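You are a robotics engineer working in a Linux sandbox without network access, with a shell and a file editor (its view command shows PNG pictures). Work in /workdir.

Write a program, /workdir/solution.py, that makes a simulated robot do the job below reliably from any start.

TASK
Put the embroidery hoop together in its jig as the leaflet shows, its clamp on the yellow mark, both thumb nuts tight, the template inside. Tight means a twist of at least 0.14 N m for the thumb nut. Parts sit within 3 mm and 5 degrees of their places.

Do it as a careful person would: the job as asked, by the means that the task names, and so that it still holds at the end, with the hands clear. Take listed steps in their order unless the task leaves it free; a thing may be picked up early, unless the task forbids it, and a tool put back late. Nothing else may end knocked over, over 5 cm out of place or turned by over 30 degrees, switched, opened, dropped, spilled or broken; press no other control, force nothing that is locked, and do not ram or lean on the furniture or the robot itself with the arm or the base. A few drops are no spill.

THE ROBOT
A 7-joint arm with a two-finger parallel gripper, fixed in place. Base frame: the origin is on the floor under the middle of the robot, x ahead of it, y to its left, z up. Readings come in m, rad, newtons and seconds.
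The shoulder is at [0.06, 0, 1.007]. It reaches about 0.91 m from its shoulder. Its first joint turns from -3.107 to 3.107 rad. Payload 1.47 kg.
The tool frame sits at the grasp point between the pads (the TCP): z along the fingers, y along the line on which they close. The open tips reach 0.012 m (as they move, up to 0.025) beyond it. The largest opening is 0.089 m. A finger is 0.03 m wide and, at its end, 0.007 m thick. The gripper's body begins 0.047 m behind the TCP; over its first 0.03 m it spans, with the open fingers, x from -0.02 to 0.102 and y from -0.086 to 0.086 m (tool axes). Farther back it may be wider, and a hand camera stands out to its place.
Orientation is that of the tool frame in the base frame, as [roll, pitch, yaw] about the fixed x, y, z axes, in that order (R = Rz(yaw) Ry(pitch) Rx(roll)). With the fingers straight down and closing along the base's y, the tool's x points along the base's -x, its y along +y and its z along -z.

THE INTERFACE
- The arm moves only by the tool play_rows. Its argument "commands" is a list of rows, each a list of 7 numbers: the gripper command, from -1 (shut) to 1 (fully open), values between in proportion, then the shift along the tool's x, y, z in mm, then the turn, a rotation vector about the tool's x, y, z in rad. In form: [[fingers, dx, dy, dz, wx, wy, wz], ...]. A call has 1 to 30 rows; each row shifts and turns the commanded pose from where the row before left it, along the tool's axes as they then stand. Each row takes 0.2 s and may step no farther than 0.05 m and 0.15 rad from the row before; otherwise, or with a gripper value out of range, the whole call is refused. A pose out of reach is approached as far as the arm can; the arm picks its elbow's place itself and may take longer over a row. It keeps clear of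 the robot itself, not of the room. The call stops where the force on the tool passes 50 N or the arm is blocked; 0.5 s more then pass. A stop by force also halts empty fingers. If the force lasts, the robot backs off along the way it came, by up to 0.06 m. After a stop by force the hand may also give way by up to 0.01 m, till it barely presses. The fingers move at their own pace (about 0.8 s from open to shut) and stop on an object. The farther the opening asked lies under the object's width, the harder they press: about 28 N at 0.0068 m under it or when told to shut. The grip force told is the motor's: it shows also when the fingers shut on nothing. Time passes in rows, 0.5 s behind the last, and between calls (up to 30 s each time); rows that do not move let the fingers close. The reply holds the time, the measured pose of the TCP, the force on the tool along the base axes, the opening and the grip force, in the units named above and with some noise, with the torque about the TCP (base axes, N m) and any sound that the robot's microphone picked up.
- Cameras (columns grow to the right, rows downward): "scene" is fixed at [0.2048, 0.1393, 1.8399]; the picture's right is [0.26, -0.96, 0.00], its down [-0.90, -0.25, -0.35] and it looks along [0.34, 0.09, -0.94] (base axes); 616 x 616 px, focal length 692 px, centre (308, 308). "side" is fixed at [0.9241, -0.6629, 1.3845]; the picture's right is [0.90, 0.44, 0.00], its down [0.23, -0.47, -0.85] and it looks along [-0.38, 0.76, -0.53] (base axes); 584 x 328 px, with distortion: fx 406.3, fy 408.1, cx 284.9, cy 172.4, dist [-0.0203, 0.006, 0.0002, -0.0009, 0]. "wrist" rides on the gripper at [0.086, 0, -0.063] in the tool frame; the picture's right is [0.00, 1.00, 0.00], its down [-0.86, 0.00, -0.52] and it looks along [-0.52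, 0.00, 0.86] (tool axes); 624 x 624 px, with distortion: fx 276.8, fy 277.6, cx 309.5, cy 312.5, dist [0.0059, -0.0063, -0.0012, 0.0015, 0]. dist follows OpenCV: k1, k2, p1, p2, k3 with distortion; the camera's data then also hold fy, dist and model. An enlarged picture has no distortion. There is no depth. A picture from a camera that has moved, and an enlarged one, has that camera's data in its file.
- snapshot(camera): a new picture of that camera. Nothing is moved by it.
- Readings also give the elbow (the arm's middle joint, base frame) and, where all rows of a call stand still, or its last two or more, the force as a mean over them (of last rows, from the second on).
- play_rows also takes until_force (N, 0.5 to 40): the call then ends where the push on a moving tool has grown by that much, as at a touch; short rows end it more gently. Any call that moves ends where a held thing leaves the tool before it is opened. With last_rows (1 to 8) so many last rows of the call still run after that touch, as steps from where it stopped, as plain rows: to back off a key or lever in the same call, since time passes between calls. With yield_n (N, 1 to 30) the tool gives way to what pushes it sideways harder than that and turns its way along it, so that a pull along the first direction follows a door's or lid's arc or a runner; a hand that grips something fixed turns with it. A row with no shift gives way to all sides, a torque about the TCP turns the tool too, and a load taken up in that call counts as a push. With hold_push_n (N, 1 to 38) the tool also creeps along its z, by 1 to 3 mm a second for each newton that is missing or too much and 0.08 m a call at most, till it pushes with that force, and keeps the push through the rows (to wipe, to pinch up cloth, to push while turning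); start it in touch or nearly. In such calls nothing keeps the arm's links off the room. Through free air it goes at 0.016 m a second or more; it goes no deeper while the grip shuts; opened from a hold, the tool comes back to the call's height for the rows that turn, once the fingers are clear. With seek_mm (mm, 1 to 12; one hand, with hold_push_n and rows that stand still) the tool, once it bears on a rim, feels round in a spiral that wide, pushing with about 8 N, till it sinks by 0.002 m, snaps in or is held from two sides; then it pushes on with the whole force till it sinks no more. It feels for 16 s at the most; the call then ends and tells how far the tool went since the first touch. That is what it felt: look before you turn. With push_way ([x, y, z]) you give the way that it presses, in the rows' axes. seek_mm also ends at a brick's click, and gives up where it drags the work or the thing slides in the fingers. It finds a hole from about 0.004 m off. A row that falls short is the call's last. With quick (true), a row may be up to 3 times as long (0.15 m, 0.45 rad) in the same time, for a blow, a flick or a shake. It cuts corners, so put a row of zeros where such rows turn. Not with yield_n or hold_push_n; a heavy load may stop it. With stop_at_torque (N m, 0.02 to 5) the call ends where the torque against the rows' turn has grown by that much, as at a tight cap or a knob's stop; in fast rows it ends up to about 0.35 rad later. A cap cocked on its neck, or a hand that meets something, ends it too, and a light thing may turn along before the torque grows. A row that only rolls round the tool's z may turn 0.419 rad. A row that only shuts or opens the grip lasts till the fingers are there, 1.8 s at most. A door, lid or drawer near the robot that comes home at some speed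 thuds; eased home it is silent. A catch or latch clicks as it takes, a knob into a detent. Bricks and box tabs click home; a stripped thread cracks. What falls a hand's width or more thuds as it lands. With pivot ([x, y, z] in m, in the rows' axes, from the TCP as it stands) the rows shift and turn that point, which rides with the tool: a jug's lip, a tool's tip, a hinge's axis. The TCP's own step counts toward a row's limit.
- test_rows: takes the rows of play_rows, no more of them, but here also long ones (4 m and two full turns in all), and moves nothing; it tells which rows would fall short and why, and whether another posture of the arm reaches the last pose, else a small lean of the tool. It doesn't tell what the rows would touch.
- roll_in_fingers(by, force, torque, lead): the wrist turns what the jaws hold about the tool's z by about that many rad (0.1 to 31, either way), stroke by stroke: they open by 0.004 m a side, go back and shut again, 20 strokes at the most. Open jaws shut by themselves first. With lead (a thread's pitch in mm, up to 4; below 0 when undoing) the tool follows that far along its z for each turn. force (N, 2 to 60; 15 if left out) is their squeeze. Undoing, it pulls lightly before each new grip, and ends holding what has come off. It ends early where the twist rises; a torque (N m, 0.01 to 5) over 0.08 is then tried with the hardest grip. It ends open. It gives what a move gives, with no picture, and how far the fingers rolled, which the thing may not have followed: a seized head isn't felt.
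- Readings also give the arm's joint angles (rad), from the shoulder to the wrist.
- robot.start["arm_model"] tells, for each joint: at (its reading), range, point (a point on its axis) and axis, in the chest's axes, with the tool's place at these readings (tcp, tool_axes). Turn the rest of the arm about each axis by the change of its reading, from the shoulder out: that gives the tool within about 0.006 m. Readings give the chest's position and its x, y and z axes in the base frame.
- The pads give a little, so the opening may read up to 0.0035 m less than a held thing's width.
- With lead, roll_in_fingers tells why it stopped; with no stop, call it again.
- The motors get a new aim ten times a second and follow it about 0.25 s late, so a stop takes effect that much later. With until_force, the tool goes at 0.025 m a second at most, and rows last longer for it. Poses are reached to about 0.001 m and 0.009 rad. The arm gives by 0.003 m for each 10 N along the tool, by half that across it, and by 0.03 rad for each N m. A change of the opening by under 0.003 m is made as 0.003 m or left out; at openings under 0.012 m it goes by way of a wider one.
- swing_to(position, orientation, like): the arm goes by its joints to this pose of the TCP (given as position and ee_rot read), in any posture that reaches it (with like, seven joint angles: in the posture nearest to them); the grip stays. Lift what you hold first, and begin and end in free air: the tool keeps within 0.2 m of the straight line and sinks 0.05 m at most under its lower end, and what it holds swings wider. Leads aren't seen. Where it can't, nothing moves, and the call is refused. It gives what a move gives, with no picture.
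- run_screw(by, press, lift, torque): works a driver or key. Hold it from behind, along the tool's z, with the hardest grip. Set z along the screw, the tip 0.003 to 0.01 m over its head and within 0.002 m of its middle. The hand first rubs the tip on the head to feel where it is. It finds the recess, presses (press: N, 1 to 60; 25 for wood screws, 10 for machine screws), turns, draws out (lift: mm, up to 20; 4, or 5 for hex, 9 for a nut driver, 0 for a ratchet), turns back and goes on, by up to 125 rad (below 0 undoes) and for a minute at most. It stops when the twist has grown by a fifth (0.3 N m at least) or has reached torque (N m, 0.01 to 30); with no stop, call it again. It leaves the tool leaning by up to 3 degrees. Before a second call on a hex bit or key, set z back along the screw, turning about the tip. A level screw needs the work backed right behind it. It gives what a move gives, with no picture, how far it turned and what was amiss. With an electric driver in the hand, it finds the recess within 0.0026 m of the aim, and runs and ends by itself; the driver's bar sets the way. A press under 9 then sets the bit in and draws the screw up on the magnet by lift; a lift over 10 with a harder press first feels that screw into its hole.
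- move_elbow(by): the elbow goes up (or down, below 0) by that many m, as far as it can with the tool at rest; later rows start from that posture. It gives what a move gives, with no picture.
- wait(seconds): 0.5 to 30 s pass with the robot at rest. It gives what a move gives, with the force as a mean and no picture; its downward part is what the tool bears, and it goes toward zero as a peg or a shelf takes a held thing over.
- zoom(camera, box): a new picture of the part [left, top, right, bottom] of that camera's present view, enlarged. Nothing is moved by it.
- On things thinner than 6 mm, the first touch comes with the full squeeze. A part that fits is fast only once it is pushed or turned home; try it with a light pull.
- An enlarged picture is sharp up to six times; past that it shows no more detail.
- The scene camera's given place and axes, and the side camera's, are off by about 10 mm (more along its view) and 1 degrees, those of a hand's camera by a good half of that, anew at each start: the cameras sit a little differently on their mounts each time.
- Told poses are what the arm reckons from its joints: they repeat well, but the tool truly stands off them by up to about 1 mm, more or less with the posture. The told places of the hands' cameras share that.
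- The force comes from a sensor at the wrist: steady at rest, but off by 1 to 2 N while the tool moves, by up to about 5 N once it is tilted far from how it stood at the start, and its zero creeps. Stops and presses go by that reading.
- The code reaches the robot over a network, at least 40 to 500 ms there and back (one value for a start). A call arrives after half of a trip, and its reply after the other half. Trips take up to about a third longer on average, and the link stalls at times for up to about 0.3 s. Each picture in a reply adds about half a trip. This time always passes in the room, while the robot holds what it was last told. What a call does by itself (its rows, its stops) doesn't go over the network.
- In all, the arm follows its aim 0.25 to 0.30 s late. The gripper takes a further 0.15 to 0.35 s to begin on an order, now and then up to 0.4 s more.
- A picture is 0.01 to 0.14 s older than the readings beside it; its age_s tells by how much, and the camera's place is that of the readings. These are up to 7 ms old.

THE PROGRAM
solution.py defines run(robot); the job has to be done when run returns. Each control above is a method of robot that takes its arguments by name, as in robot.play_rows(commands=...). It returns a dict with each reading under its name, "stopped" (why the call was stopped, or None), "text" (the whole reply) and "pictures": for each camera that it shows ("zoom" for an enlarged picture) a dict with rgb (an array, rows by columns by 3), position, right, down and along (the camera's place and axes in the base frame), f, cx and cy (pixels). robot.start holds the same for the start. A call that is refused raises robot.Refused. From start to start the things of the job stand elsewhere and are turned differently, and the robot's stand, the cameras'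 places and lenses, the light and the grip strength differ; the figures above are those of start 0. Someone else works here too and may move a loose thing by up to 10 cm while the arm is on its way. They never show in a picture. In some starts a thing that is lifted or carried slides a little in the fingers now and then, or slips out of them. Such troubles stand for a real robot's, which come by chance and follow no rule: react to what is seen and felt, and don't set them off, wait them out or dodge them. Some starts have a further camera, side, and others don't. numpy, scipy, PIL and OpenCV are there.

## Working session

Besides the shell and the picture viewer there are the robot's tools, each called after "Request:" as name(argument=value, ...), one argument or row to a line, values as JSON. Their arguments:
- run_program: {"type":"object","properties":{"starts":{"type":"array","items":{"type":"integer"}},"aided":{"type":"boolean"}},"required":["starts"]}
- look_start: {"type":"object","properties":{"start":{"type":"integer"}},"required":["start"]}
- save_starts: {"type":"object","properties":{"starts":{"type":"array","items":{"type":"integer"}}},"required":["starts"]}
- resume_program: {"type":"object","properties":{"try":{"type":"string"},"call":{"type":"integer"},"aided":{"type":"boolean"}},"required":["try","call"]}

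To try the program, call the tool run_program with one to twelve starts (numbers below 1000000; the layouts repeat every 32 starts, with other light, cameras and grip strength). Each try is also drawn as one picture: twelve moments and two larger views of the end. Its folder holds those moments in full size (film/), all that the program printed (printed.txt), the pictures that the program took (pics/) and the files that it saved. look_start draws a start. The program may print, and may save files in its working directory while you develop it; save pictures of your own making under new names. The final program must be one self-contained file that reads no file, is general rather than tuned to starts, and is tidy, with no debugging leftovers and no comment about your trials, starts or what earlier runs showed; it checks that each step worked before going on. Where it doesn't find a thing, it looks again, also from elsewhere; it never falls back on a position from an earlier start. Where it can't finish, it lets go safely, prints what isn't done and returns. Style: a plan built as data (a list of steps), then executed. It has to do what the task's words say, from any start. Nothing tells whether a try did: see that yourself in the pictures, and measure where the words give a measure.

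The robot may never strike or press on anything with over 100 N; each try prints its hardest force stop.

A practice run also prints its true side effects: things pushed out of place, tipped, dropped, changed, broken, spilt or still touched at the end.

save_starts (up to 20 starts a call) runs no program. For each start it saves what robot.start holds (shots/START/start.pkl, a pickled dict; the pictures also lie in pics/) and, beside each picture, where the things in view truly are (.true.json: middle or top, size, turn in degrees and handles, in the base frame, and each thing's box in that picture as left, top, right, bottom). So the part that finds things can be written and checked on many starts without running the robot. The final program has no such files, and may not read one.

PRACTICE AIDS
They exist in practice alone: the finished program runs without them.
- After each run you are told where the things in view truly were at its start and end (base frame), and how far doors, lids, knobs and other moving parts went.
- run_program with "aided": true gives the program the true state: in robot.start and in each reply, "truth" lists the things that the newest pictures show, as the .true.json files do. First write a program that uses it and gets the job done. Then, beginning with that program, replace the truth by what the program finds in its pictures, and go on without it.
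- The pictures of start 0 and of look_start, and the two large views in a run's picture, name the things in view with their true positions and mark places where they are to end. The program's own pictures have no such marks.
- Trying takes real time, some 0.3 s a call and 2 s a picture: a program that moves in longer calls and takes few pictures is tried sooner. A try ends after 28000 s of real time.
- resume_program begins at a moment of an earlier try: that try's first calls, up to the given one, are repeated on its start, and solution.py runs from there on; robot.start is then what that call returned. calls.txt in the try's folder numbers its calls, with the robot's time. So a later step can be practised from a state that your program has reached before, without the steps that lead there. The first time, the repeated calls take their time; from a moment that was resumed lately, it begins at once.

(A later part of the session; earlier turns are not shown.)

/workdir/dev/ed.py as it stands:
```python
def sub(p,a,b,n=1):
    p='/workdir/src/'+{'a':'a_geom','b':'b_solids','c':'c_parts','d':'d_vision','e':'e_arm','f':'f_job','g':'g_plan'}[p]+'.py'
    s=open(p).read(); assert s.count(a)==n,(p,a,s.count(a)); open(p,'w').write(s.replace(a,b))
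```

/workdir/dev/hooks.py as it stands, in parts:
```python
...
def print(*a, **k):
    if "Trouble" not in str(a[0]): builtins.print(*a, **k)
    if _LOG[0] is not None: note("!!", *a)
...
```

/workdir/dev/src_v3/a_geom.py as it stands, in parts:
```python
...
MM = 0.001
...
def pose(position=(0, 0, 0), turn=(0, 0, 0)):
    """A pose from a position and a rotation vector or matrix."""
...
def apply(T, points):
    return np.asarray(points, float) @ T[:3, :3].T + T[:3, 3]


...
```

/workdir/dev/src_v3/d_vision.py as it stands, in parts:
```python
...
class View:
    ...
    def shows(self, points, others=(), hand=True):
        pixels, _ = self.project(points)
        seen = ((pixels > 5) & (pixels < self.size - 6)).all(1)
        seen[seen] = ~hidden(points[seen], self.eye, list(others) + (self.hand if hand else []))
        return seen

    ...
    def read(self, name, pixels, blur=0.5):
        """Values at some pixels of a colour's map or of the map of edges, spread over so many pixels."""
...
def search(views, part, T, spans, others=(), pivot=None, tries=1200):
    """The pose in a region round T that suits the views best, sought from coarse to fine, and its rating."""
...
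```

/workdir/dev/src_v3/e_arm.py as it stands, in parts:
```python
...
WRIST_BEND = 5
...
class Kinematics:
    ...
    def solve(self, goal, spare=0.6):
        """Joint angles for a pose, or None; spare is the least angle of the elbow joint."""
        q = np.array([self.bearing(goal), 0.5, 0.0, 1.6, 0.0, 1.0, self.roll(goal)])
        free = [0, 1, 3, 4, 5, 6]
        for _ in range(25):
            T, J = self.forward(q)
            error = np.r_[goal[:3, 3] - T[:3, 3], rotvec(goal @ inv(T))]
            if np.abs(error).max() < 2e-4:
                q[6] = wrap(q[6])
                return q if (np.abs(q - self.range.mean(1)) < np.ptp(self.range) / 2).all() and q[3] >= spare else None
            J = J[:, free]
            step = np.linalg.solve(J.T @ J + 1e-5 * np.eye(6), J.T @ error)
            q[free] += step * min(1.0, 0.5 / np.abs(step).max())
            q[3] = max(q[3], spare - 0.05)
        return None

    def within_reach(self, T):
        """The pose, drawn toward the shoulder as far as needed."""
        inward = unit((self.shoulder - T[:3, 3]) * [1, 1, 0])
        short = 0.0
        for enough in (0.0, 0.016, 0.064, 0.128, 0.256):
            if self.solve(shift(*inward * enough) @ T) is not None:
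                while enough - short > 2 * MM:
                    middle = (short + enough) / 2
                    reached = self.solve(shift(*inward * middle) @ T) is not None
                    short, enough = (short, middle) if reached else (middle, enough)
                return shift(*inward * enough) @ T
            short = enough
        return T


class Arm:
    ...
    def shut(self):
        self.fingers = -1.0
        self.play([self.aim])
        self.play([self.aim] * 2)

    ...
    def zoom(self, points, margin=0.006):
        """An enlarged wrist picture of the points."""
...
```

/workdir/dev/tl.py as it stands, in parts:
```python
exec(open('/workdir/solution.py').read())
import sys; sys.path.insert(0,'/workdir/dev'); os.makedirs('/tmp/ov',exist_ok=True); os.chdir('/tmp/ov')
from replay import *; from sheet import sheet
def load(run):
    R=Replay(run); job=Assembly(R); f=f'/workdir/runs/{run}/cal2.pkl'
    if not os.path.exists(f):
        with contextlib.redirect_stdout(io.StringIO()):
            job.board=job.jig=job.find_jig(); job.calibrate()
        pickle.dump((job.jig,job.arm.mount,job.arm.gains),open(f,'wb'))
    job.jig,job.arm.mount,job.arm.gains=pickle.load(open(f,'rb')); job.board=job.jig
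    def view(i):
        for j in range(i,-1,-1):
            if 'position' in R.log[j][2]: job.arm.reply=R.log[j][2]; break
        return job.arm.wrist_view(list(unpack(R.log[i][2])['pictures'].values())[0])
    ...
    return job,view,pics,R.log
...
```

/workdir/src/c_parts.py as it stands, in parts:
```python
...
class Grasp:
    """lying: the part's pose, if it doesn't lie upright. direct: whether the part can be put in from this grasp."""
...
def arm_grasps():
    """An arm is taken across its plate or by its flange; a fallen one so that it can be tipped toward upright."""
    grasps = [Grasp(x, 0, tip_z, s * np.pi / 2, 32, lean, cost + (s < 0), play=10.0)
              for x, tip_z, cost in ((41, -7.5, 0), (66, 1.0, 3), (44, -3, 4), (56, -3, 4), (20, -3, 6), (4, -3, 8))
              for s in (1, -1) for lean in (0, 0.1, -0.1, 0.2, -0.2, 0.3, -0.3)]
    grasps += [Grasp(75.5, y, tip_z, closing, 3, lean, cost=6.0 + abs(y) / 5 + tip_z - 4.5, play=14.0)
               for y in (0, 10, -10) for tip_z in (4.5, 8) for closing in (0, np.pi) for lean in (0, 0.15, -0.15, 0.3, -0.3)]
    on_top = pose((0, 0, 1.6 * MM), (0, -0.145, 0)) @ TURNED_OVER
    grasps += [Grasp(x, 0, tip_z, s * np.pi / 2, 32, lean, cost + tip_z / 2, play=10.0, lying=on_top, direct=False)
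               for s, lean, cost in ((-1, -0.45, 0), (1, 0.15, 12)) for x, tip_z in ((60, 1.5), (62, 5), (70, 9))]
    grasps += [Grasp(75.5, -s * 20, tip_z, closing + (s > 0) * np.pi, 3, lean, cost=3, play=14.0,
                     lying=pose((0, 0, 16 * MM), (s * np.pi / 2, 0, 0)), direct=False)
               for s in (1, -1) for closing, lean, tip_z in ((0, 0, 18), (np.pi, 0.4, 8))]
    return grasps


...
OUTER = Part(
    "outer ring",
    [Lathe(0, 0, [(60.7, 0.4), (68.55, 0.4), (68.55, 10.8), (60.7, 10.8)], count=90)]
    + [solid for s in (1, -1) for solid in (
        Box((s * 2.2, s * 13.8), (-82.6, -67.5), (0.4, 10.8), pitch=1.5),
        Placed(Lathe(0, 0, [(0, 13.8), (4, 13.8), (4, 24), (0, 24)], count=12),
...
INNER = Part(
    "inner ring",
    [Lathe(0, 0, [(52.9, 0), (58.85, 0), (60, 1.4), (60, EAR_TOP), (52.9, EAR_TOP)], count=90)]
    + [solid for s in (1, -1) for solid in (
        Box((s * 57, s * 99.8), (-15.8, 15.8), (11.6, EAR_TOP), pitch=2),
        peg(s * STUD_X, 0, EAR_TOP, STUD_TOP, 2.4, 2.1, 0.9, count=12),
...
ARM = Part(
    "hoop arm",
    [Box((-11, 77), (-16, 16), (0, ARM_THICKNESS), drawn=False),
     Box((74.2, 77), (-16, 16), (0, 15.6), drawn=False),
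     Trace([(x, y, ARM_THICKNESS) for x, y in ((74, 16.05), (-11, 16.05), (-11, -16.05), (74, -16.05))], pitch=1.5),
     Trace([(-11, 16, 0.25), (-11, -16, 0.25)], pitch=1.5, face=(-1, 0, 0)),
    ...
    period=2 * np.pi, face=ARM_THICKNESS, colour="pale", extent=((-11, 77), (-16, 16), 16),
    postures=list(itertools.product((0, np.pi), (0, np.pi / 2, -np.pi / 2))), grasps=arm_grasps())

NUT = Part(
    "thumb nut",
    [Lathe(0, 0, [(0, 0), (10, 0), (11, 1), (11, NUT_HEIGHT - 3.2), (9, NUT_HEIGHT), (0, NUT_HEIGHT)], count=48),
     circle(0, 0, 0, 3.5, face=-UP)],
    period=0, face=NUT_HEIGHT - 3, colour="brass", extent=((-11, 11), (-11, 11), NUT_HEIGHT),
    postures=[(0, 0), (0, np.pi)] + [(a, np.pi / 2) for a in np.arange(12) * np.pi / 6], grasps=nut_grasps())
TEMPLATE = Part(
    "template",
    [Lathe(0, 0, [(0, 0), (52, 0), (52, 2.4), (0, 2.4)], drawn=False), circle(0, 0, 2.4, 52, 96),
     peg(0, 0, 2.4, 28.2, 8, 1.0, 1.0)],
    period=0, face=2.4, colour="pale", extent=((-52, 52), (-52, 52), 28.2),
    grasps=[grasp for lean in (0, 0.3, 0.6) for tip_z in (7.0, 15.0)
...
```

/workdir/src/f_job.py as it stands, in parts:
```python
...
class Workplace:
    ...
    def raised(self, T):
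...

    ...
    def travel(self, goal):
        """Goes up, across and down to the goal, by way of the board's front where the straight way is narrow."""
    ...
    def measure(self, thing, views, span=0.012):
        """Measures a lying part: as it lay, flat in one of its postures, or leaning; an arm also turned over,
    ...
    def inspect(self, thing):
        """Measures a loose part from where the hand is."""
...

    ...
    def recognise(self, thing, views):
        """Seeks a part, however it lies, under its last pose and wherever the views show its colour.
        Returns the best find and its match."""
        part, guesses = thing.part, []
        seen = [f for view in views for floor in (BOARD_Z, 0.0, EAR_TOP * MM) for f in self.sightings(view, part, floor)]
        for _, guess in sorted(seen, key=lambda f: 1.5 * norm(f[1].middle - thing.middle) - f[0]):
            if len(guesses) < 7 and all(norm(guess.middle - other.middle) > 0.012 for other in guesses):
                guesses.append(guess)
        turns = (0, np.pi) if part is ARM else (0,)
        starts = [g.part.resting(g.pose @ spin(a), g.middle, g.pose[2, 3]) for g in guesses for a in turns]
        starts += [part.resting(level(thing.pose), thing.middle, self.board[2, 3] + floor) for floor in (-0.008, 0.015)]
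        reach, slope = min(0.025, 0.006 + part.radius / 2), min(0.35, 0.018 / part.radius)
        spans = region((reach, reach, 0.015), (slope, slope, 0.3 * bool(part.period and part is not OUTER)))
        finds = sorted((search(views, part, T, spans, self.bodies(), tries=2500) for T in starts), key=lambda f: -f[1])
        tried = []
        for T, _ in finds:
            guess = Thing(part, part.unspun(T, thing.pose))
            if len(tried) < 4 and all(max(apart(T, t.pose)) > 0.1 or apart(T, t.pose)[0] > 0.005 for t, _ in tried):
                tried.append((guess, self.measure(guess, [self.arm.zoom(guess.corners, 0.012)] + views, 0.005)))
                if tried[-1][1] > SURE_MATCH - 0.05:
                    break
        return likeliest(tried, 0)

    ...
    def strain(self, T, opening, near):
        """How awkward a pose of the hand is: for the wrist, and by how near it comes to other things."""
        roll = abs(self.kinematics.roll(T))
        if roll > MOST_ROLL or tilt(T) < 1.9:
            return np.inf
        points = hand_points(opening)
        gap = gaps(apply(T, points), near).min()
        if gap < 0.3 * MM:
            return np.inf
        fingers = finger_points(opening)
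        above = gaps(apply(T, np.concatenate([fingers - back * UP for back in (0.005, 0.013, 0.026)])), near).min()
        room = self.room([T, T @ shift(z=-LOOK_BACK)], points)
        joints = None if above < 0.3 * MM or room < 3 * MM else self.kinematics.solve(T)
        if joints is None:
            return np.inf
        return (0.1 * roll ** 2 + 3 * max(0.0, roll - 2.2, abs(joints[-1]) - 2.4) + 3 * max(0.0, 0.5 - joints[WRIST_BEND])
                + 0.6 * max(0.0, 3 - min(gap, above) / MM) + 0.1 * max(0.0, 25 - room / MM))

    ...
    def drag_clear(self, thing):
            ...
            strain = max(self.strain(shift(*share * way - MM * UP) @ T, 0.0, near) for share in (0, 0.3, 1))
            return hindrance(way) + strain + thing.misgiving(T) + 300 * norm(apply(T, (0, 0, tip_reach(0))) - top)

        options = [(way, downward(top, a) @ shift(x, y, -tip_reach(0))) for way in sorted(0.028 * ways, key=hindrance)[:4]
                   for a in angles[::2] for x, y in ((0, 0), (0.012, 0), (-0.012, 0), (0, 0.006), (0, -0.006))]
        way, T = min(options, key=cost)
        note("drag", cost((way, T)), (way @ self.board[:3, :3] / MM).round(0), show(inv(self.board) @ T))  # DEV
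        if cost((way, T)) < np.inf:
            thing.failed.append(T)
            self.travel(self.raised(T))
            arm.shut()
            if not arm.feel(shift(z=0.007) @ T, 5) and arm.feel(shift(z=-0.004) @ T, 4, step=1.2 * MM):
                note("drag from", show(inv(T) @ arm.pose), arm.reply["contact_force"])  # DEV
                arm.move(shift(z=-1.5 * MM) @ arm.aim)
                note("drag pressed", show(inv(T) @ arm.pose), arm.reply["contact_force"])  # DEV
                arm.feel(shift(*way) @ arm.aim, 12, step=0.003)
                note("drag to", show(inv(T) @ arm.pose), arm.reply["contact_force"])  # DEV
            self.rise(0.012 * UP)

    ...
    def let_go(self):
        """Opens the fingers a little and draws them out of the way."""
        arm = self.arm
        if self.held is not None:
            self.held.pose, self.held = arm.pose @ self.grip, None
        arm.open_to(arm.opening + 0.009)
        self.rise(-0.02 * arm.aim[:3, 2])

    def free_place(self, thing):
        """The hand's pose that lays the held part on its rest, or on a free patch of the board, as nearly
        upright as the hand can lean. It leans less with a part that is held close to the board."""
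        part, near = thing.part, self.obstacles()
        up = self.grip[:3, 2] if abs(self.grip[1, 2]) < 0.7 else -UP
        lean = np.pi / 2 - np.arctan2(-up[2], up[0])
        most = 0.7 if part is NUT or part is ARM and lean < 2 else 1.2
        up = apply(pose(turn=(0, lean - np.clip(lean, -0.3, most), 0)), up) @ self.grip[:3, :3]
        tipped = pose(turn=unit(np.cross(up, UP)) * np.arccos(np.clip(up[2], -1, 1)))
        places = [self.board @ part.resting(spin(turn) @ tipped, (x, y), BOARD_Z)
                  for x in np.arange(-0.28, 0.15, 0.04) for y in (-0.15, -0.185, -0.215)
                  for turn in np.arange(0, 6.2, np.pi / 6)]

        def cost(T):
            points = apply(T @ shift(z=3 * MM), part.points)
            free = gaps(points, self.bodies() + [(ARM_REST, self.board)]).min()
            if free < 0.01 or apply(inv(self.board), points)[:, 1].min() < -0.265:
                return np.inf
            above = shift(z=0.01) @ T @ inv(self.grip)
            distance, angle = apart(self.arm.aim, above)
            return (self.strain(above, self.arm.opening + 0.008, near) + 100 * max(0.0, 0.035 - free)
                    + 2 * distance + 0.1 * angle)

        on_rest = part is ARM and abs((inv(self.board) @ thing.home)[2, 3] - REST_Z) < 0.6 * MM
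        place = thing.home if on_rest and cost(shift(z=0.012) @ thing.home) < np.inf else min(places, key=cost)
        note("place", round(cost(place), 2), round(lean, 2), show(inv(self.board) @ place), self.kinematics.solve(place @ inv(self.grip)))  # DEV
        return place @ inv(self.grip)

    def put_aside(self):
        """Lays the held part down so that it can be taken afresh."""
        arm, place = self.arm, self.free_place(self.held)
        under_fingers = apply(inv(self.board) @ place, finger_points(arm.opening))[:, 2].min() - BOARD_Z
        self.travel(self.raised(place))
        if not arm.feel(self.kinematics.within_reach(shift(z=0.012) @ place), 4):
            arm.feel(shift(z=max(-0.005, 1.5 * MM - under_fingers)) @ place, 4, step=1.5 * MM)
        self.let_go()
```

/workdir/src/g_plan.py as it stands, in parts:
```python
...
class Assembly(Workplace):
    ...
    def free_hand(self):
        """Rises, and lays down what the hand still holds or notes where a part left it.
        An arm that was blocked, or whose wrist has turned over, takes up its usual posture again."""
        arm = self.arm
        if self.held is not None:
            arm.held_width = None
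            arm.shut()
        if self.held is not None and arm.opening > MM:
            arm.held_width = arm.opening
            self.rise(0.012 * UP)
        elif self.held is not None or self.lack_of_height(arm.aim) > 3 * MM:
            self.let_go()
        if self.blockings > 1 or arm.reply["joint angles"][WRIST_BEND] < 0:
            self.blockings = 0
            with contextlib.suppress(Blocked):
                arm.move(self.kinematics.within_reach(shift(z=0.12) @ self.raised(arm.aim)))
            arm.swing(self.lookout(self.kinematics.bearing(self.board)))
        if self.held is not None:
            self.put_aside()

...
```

View /workdir/dev/s1.png

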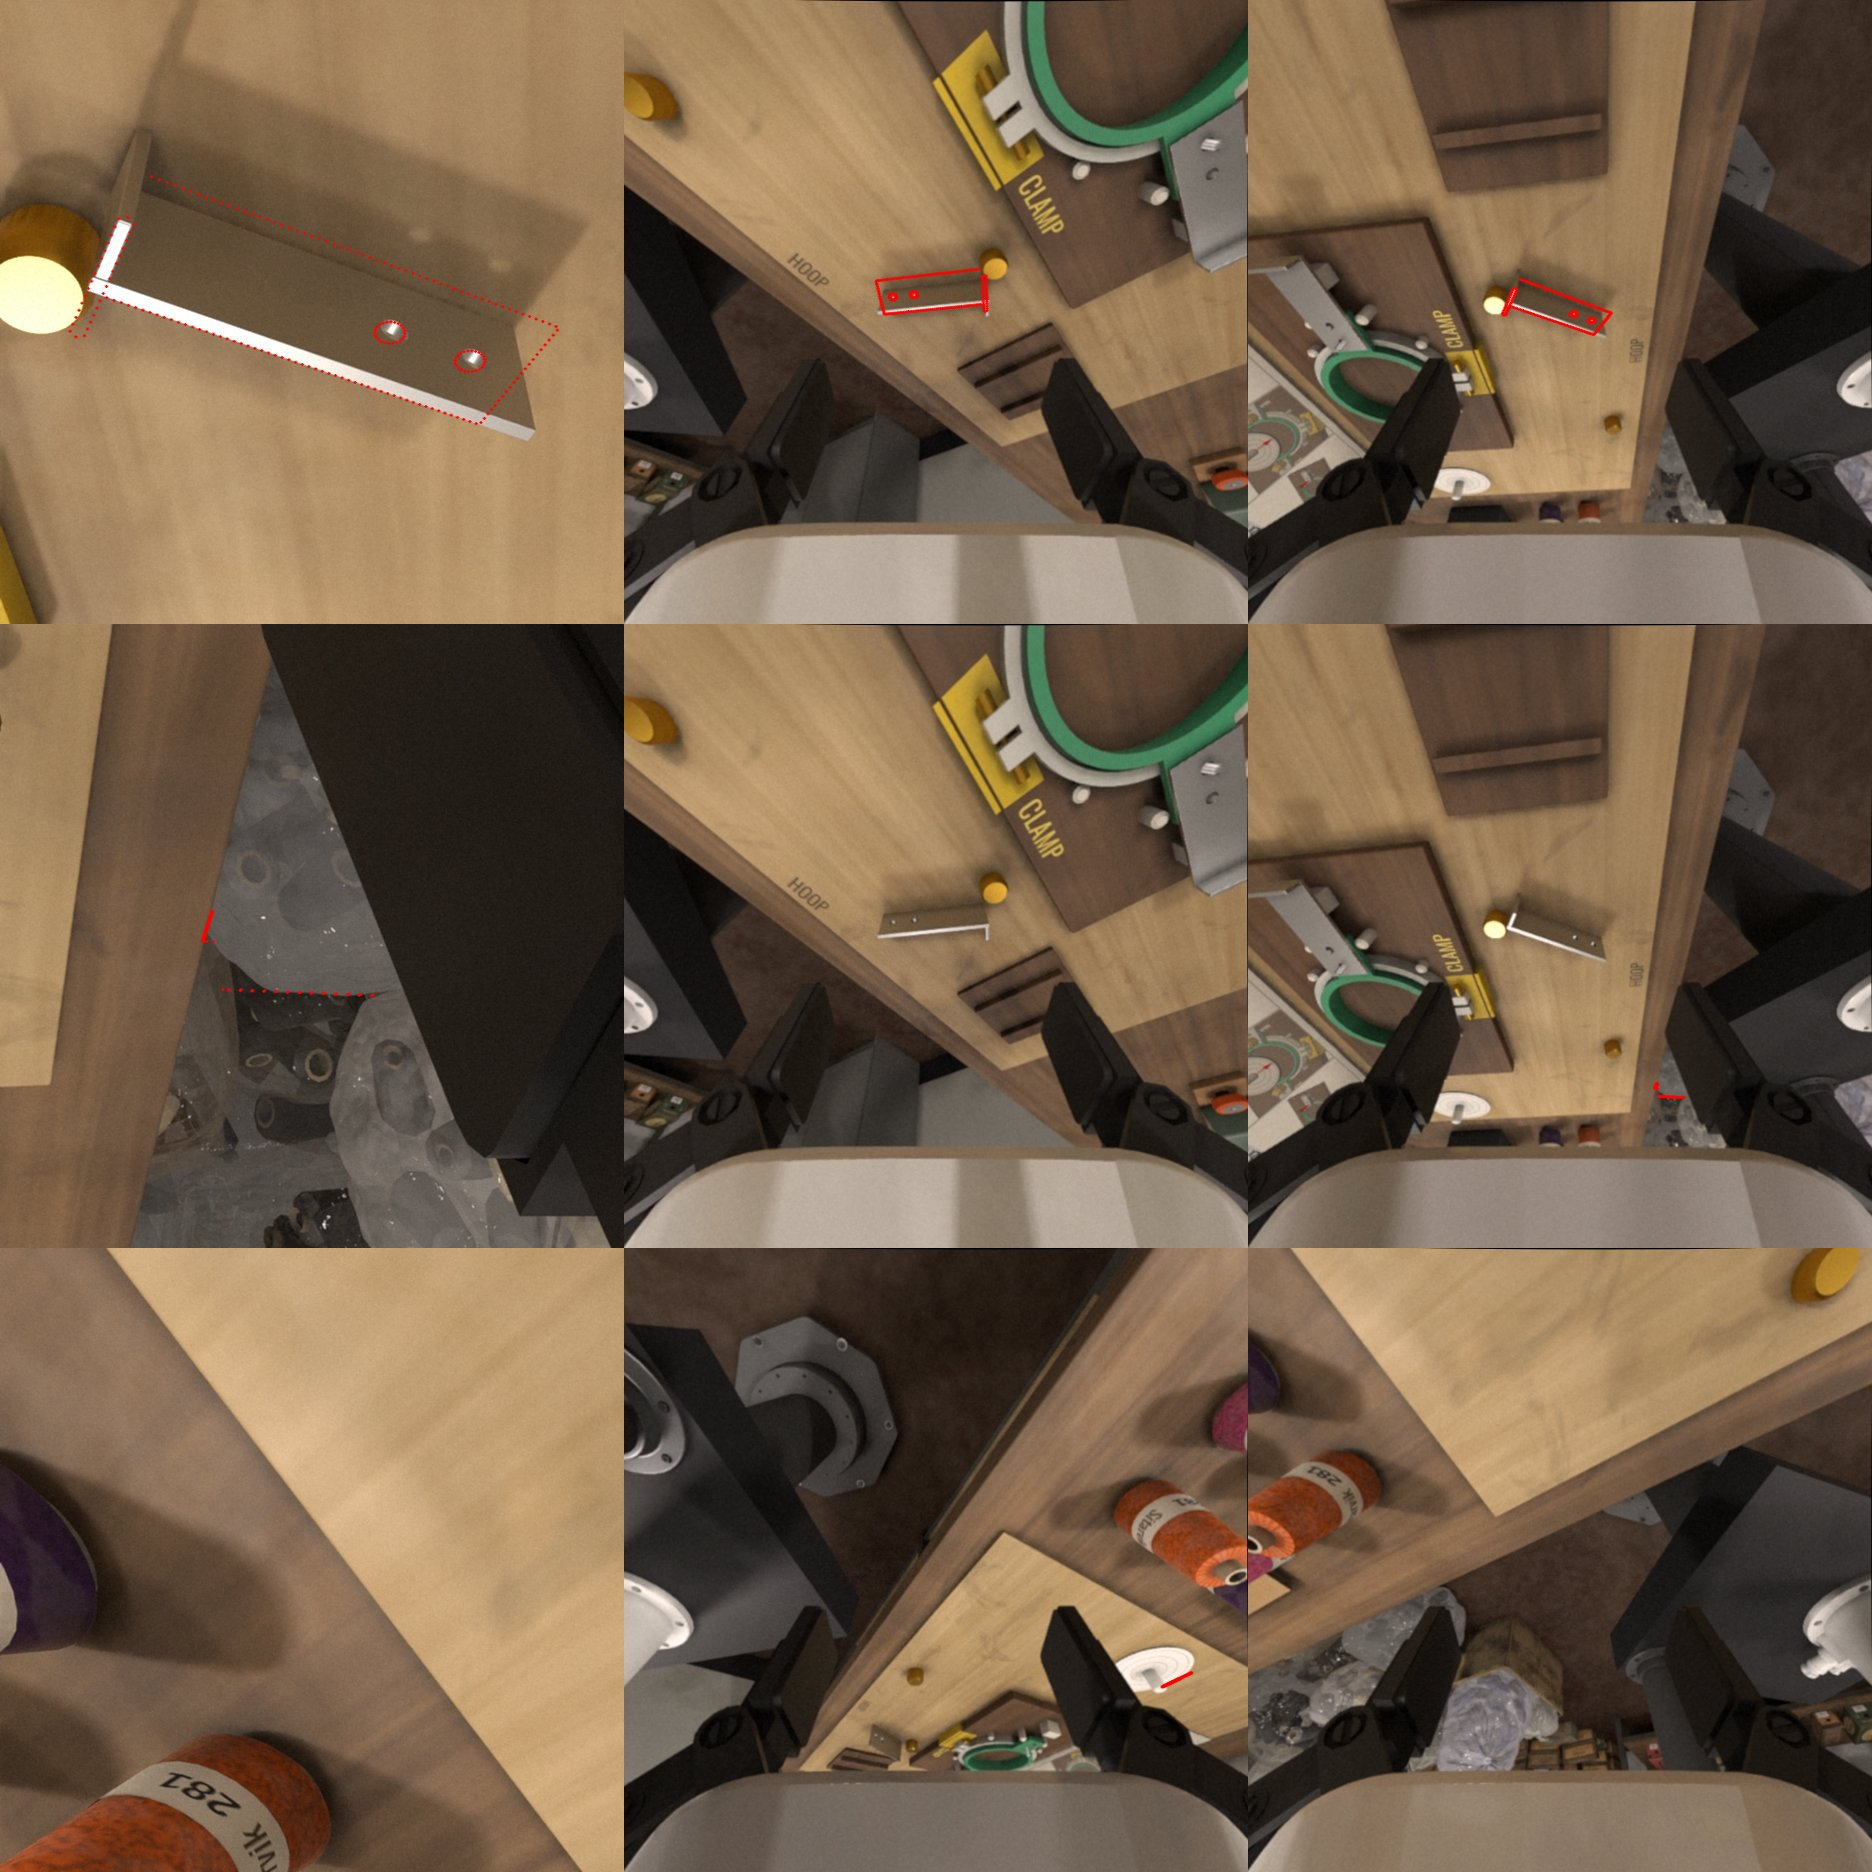

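```bash
cd /workdir && cat > dev/x12.py <<'E'
exec(open('/workdir/dev/tl.py').read())
import glob
for f in sorted(glob.glob('/workdir/runs/01[2-9]*/log.pkl')+glob.glob('/workdir/runs/021_start44/log.pkl')):
    log=pickle.load(open(f,'rb'))
    q=np.array([r['joint angles'] for n,k,r in log if 'joint angles' in r and 'out of reach' not in r.get('text','')])
    oor=[(i,np.round(r['joint angles'],2).tolist()) for i,(n,k,r) in enumerate(log) if 'out of reach' in r.get('text','')]
    print(f.split('/')[-2], 'max q3 %.2f  q5 %.2f..%.2f |q4| %.2f |q6| %.2f'%(q[:,3].max(),q[:,5].min(),q[:,5].max(),abs(q[:,4]).max(),abs(q[:,6]).max()), oor[:2] if '021' in f else '')
E
python dev/x12.py
```

```text
012_start10 max q3 2.45  q5 0.32..1.72 |q4| 0.96 |q6| 2.30 
012_start3 max q3 2.79  q5 0.04..1.44 |q4| 0.90 |q6| 2.22 
013_start5 max q3 2.40  q5 -0.41..1.83 |q4| 2.18 |q6| 2.41 
013_start9 max q3 2.54  q5 0.28..1.61 |q4| 0.75 |q6| 2.15 
014_start15 max q3 2.91  q5 -1.65..1.61 |q4| 2.77 |q6| 3.06 
014_start2 max q3 2.86  q5 -1.65..1.81 |q4| 3.06 |q6| 3.06 
015_start1 max q3 2.47  q5 0.50..1.54 |q4| 0.41 |q6| 2.41 
015_start13 max q3 2.45  q5 0.44..1.56 |q4| 0.40 |q6| 2.27 
015_start14 max q3 2.60  q5 0.46..1.54 |q4| 0.53 |q6| 2.57 
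015_start4 max q3 2.31  q5 0.51..1.45 |q4| 0.56 |q6| 2.46 
016_start11 max q3 2.86  q5 0.40..1.75 |q4| 1.59 |q6| 3.06 
016_start12 max q3 2.63  q5 0.45..1.45 |q4| 0.53 |q6| 2.80 
016_start35 max q3 2.94  q5 0.34..1.73 |q4| 2.18 |q6| 3.06 
016_start41 max q3 2.53  q5 0.25..1.57 |q4| 0.64 |q6| 2.44 
016_start6 max q3 2.73  q5 0.42..1.75 |q4| 1.57 |q6| 3.06 
016_start8 max q3 2.56  q5 0.47..1.45 |q4| 0.48 |q6| 2.42 
017_start35 max q3 2.88  q5 0.34..1.53 |q4| 0.57 |q6| 3.06 
017_start6 max q3 2.98  q5 0.24..1.54 |q4| 0.51 |q6| 2.81 
018_start32 max q3 2.67  q5 0.44..1.52 |q4| 0.67 |q6| 2.27 
018_start34 max q3 2.76  q5 0.42..1.44 |q4| 0.65 |q6| 2.30 
018_start37 max q3 2.34  q5 0.41..1.64 |q4| 0.76 |q6| 1.98 
018_start39 max q3 2.73  q5 0.43..1.45 |q4| 1.44 |q6| 2.50 
018_start42 max q3 2.45  q5 0.50..1.45 |q4| 0.48 |q6| 2.06 
018_start47 max q3 2.87  q5 0.25..1.65 |q4| 1.59 |q6| 2.81 
019_start33 max q3 2.64  q5 0.22..1.60 |q4| 1.72 |q6| 2.50 
019_start43 max q3 2.87  q5 0.07..1.45 |q4| 2.75 |q6| 2.85 
019_start44 max q3 2.51  q5 0.52..1.44 |q4| 0.56 |q6| 2.48 
019_start45 max q3 2.45  q5 -0.15..1.58 |q4| 0.78 |q6| 2.55 
021_start44 max q3 3.16  q5 0.53..1.53 |q4| 1.57 |q6| 2.48 [(206, [0.02, -1.0, -0.62, 3.15, -1.22, 0.53, 0.74]), (211, [0.6, -1.78, -0.98, 3.16, -1.57, 1.45, 0.89])]
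```

```bash
cd /workdir && cat > dev/x13.py <<'E'
import sys; sys.path.insert(0,'/workdir/dev')
from ed import sub
sub('e','''                return q if (np.abs(q - self.range.mean(1)) < np.ptp(self.range) / 2).all() and q[3] >= spare else None
''','''                return q if q[3] >= spare else None
''')
sub('e','''    def within_reach(self, T):''','''    def leeway(self, q):
        """How far the joint that is nearest to a limit stands from it."""
        return float(np.minimum(q - self.range[:, 0], self.range[:, 1] - q).min())

    def within_reach(self, T):''')
sub('f','''        if joints is None:
            return np.inf
        return (0.1 * roll ** 2 + 3 * max(0.0, roll - 2.2, abs(joints[-1]) - 2.4) + 3 * max(0.0, 0.5 - joints[WRIST_BEND])
                + 0.6''','''        leeway = 0.0 if joints is None else self.kinematics.leeway(joints)
        if leeway < 0.1:
            return np.inf
        return (0.1 * roll ** 2 + 3 * max(0.0, roll - 2.2, 0.65 - leeway) + 3 * max(0.0, 0.5 - joints[WRIST_BEND])
                + 0.6''')
# no more arms on their side
sub('c','''    grasps += [Grasp(75.5, -s * 20, tip_z, closing + (s > 0) * np.pi, 3, lean, cost=3, play=14.0,
                     lying=pose((0, 0, 16 * MM), (s * np.pi / 2, 0, 0)), direct=False)
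               for s in (1, -1) for closing, lean, tip_z in ((0, 0, 18), (np.pi, 0.4, 8))]
''','')
sub('c','''postures=list(itertools.product((0, np.pi), (0, np.pi / 2, -np.pi / 2))), grasps=arm_grasps())''','''postures=((0, 0), (np.pi, 0)), grasps=arm_grasps())''')
sub('c','''    """An arm is taken across its plate or by its flange; a fallen one so that it can be tipped toward upright."""''',
'''    """An arm is taken across its plate or by its flange. One that lies upside down is taken so that
    it can be tipped over its end, or else so that it can first be laid down the other way round."""''')
sub('f','''    def free_place(self, thing):
        """The hand's pose that lays the held part on its rest, or on a free patch of the board, as nearly
        upright as the hand can lean. It leans less with a part that is held close to the board."""''','''    def free_place(self, thing, most_lean):
        """The hand's pose that lays the held part on its rest, or on a free patch of the board,
        as nearly upright as the hand may lean."""''')
sub('f','''        most = 0.7 if part is NUT or part is ARM and lean < 2 else 1.2
        up = apply(pose(turn=(0, lean - np.clip(lean, -0.3, most), 0)), up)''','''        up = apply(pose(turn=(0, lean - np.clip(lean, -0.3, min(most_lean, 0.7) if part is NUT else most_lean), 0)), up)''')
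sub('f','''    def put_aside(self):
        """Lays the held part down so that it can be taken afresh."""
        arm, place = self.arm, self.free_place(self.held)
''','''    def put_aside(self, most_lean=1.2):
        """Lays the held part down so that it can be taken afresh."""
        arm, place = self.arm, self.free_place(self.held, most_lean)
''')
sub('g','''        if self.blockings > 1 or arm.reply["joint angles"][WRIST_BEND] < 0:
            self.blockings = 0
''','''        tangled = self.blockings > 1 or arm.reply["joint angles"][WRIST_BEND] < 0
        if tangled:
            self.blockings = 0
''')
sub('g','''        if self.held is not None:
            self.put_aside()

    def recover''','''        if self.held is not None:
            self.put_aside(0.2 if tangled else 1.2)

    def recover''')
# a find counts only as far as it was in view; look again before pressing on a thing
sub('f','''                tried.append((guess, self.measure(guess, [self.arm.zoom(guess.corners, 0.012)] + views, 0.005)))
''','''                quality = self.measure(guess, [self.arm.zoom(guess.corners, 0.012)] + views, 0.005)
                in_view = max(view.shows(apply(guess.pose, part.points)).mean() for view in views)
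                tried.append((guess, quality * min(1.0, in_view / 0.8)))
''')
sub('f','''            thing.failed.append(T)
            self.travel(self.raised(T))
            arm.shut()
''','''            thing.failed.append(T)
            self.travel(self.raised(T))
            self.inspect(thing)
            arm.shut()
''')
E
python dev/x13.py && python dev/build.py dev && grep -n "in_view" -B8 -A6 src/f_job.py | head -40
cat > dev/x14.py <<'E'
exec(open('/workdir/dev/tl.py').read())
DRAW=False
import re,glob
# share of each part that the two searching views showed, at all earlier finds
out=[]
for f in sorted(glob.glob('/workdir/runs/01[2-9]*/log.txt')+glob.glob('/workdir/runs/021*/log.txt')):
    run=f.split('/')[-2]
    try: job,view,pics,log=load(run)
    except Exception as e: continue
    P=dict(pics)
    for l in open(f):
        if not (l.startswith('measure') and '#' in l): continue
        i=int(re.search(r'#(\d+)',l).group(1))
        j=i
        while P.get(j)=='z': j-=1
        if not (P.get(j)=='s' and any(P.get(j-k)=='s' for k in (3,4,5)) and not any(P.get(j-k)=='z' for k in (1,2,3,4))): continue
        j2=[j-k for k in (3,4,5) if P.get(j-k)=='s'][0]
        name=' '.join(l.split()[1:3]); part=next((p for p in (OUTER,INNER,ARM,NUT) if p.name==name),TEMPLATE)
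        q=float(re.search(r' (\d\.\d+) \[',l).group(1))
        if q<0.55: continue
        v=[float(x) for x in re.findall(r'-?\d+\.\d+',l.split('[')[1])]
        T=job.board@pose(np.array(v[:3])*MM,np.radians(v[3:6]))
        s=max(view(k).shows(apply(T,part.points)).mean() for k in (j,j2))
        e=re.search(r'err (\d+)',l)
        out.append((round(s,2),q,part.name,run,i,e and int(e.group(1))))
out.sort(); print(len(out)); [print(o) for o in out[:25]]
print('wrong ones kept:'); [print(o) for o in out if o[-1] and o[-1]>15 and o[1]*min(1,o[0]/0.8)>0.55]
E
python dev/x14.py
```

```text
dev 2028 lines
276-        reach, slope = min(0.025, 0.006 + part.radius / 2), min(0.35, 0.018 / part.radius)
277-        spans = region((reach, reach, 0.015), (slope, slope, 0.3 * bool(part.period and part is not OUTER)))
278-        finds = sorted((search(views, part, T, spans, self.bodies(), tries=2500) for T in starts), key=lambda f: -f[1])
279-        tried = []
280-        for T, _ in finds:
281-            guess = Thing(part, part.unspun(T, thing.pose))
282-            if len(tried) < 4 and all(max(apart(T, t.pose)) > 0.1 or apart(T, t.pose)[0] > 0.005 for t, _ in tried):
283-                quality = self.measure(guess, [self.arm.zoom(guess.corners, 0.012)] + views, 0.005)
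284:                in_view = max(view.shows(apply(guess.pose, part.points)).mean() for view in views)
285:                tried.append((guess, quality * min(1.0, in_view / 0.8)))
286-                if tried[-1][1] > SURE_MATCH - 0.05:
287-                    break
288-        return likeliest(tried, 0)
289-
290-    def look_for(self, thing):
291-        """Finds a part again that fell, was moved or was left askew. Tells whether it did."""
333
(np.float64(0.21), 0.57, 'hoop arm', '021_start39', 1176, 606)
(np.float64(0.21), 0.58, 'hoop arm', '021_start39', 624, 610)
(np.float64(0.22), 0.56, 'hoop arm', '021_start39', 1320, 626)
(np.float64(0.73), 0.69, 'outer ring', '016_start35', 1039, 1)
(np.float64(0.75), 0.69, 'hoop arm', '021_start39', 247, 255)
(np.float64(0.81), 0.81, 'hoop arm', '021_start39', 291, 405)
(np.float64(0.89), 0.84, 'inner ring', '015_start13', 115, 2)
(np.float64(0.95), 0.84, 'inner ring', '012_start3', 195, 1)
(np.float64(0.96), 0.93, 'outer ring', '012_start10', 64, 1)
(np.float64(0.97), 0.87, 'inner ring', '012_start10', 176, 2)
(np.float64(0.98), 0.89, 'outer ring', '019_start43', 64, 1)
(np.float64(0.98), 0.9, 'inner ring', '012_start3', 160, 1)
(np.float64(0.98), 0.91, 'inner ring', '012_start3', 200, 1)
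(np.float64(0.98), 0.92, 'inner ring', '019_start43', 140, 1)
(np.float64(0.99), 0.86, 'inner ring', '012_start10', 171, 2)
(np.float64(1.0), 0.55, 'hoop arm', '021_start39', 264, 415)
(np.float64(1.0), 0.55, 'thumb nut', '012_start3', 656, 3)
(np.float64(1.0), 0.55, 'thumb nut', '012_start3', 776, 3)
(np.float64(1.0), 0.56, 'hoop arm', '021_start39', 263, 424)
(np.float64(1.0), 0.56, 'hoop arm', '021_start39', 1188, 608)
(np.float64(1.0), 0.56, 'thumb nut', '012_start3', 584, 2)
(np.float64(1.0), 0.56, 'thumb nut', '012_start3', 776, 3)
(np.float64(1.0), 0.57, 'thumb nut', '012_start3', 728, 2)
(np.float64(1.0), 0.58, 'thumb nut', '012_start3', 656, 2)
(np.float64(1.0), 0.58, 'thumb nut', '012_start3', 656, 2)
wrong ones kept:
(np.float64(0.75), 0.69, 'hoop arm', '021_start39', 247, 255)
(np.float64(0.81), 0.81, 'hoop arm', '021_start39', 291, 405)
(np.float64(1.0), 0.56, 'hoop arm', '021_start39', 263, 424)
(np.float64(1.0), 0.56, 'hoop arm', '021_start39', 1188, 608)
(np.float64(1.0), 0.65, 'hoop arm', '021_start39', 635, 608)
(np.float64(1.0), 0.66, 'hoop arm', '021_start39', 523, 668)
(np.float64(1.0), 0.66, 'hoop arm', '021_start39', 1258, 629)
(np.float64(1.0), 0.67, 'thumb nut', '013_start9', 727, 27)
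(np.float64(1.0), 0.67, 'thumb nut', '013_start9', 728, 27)
(np.float64(1.0), 0.68, 'outer ring', '016_start35', 951, 512)
(np.float64(1.0), 0.69, 'hoop arm', '021_start39', 565, 551)
(np.float64(1.0), 0.7, 'hoop arm', '021_start39', 1187, 566)
(np.float64(1.0), 0.7, 'hoop arm', '021_start39', 1340, 539)
(np.float64(1.0), 0.7, 'outer ring', '016_start35', 870, 515)
(np.float64(1.0), 0.71, 'hoop arm', '021_start39', 564, 551)
(np.float64(1.0), 0.71, 'thumb nut', '013_start9', 599, 32)
(np.float64(1.0), 0.75, 'outer ring', '016_start35', 1029, 523)
(np.float64(1.0), 0.78, 'thumb nut', '013_start9', 660, 27)
(np.float64(1.0), 0.79, 'hoop arm', '021_start39', 566, 551)
(np.float64(1.0), 0.79, 'hoop arm', '021_start39', 1437, 16)
(np.float64(1.0), 0.79, 'thumb nut', '013_start9', 693, 28)
(np.float64(1.0), 0.84, 'thumb nut', '013_start9', 634, 28)
(np.float64(1.0), 0.85, 'hoop arm', '021_start39', 647, 534)
(np.float64(1.0), 0.87, 'hoop arm', '021_start39', 547, 566)
(np.float64(1.0), 0.93, 'hoop arm', '021_start39', 959, 413)
(np.float64(1.0), 1.0, 'hoop arm', '021_start39', 697, 363)
(np.float64(1.0), 1.0, 'hoop arm', '021_start39', 804, 418)
```

```bash
cd /workdir; wc -l src/*.py; ls runs | tail -30
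```

```text
   76 src/a_geom.py
  189 src/b_solids.py
  234 src/c_parts.py
  387 src/d_vision.py
  246 src/e_arm.py
  490 src/f_job.py
  332 src/g_plan.py
 1954 total
012_start3
013_start5
013_start9
014_start15
014_start2
015_start1
015_start13
015_start14
015_start4
016_start11
016_start12
016_start35
016_start41
016_start6
016_start8
017_start35
017_start6
018_start32
018_start34
018_start37
018_start39
018_start42
018_start47
019_start33
019_start43
019_start44
019_start45
020_start5
021_start39
021_start44
```

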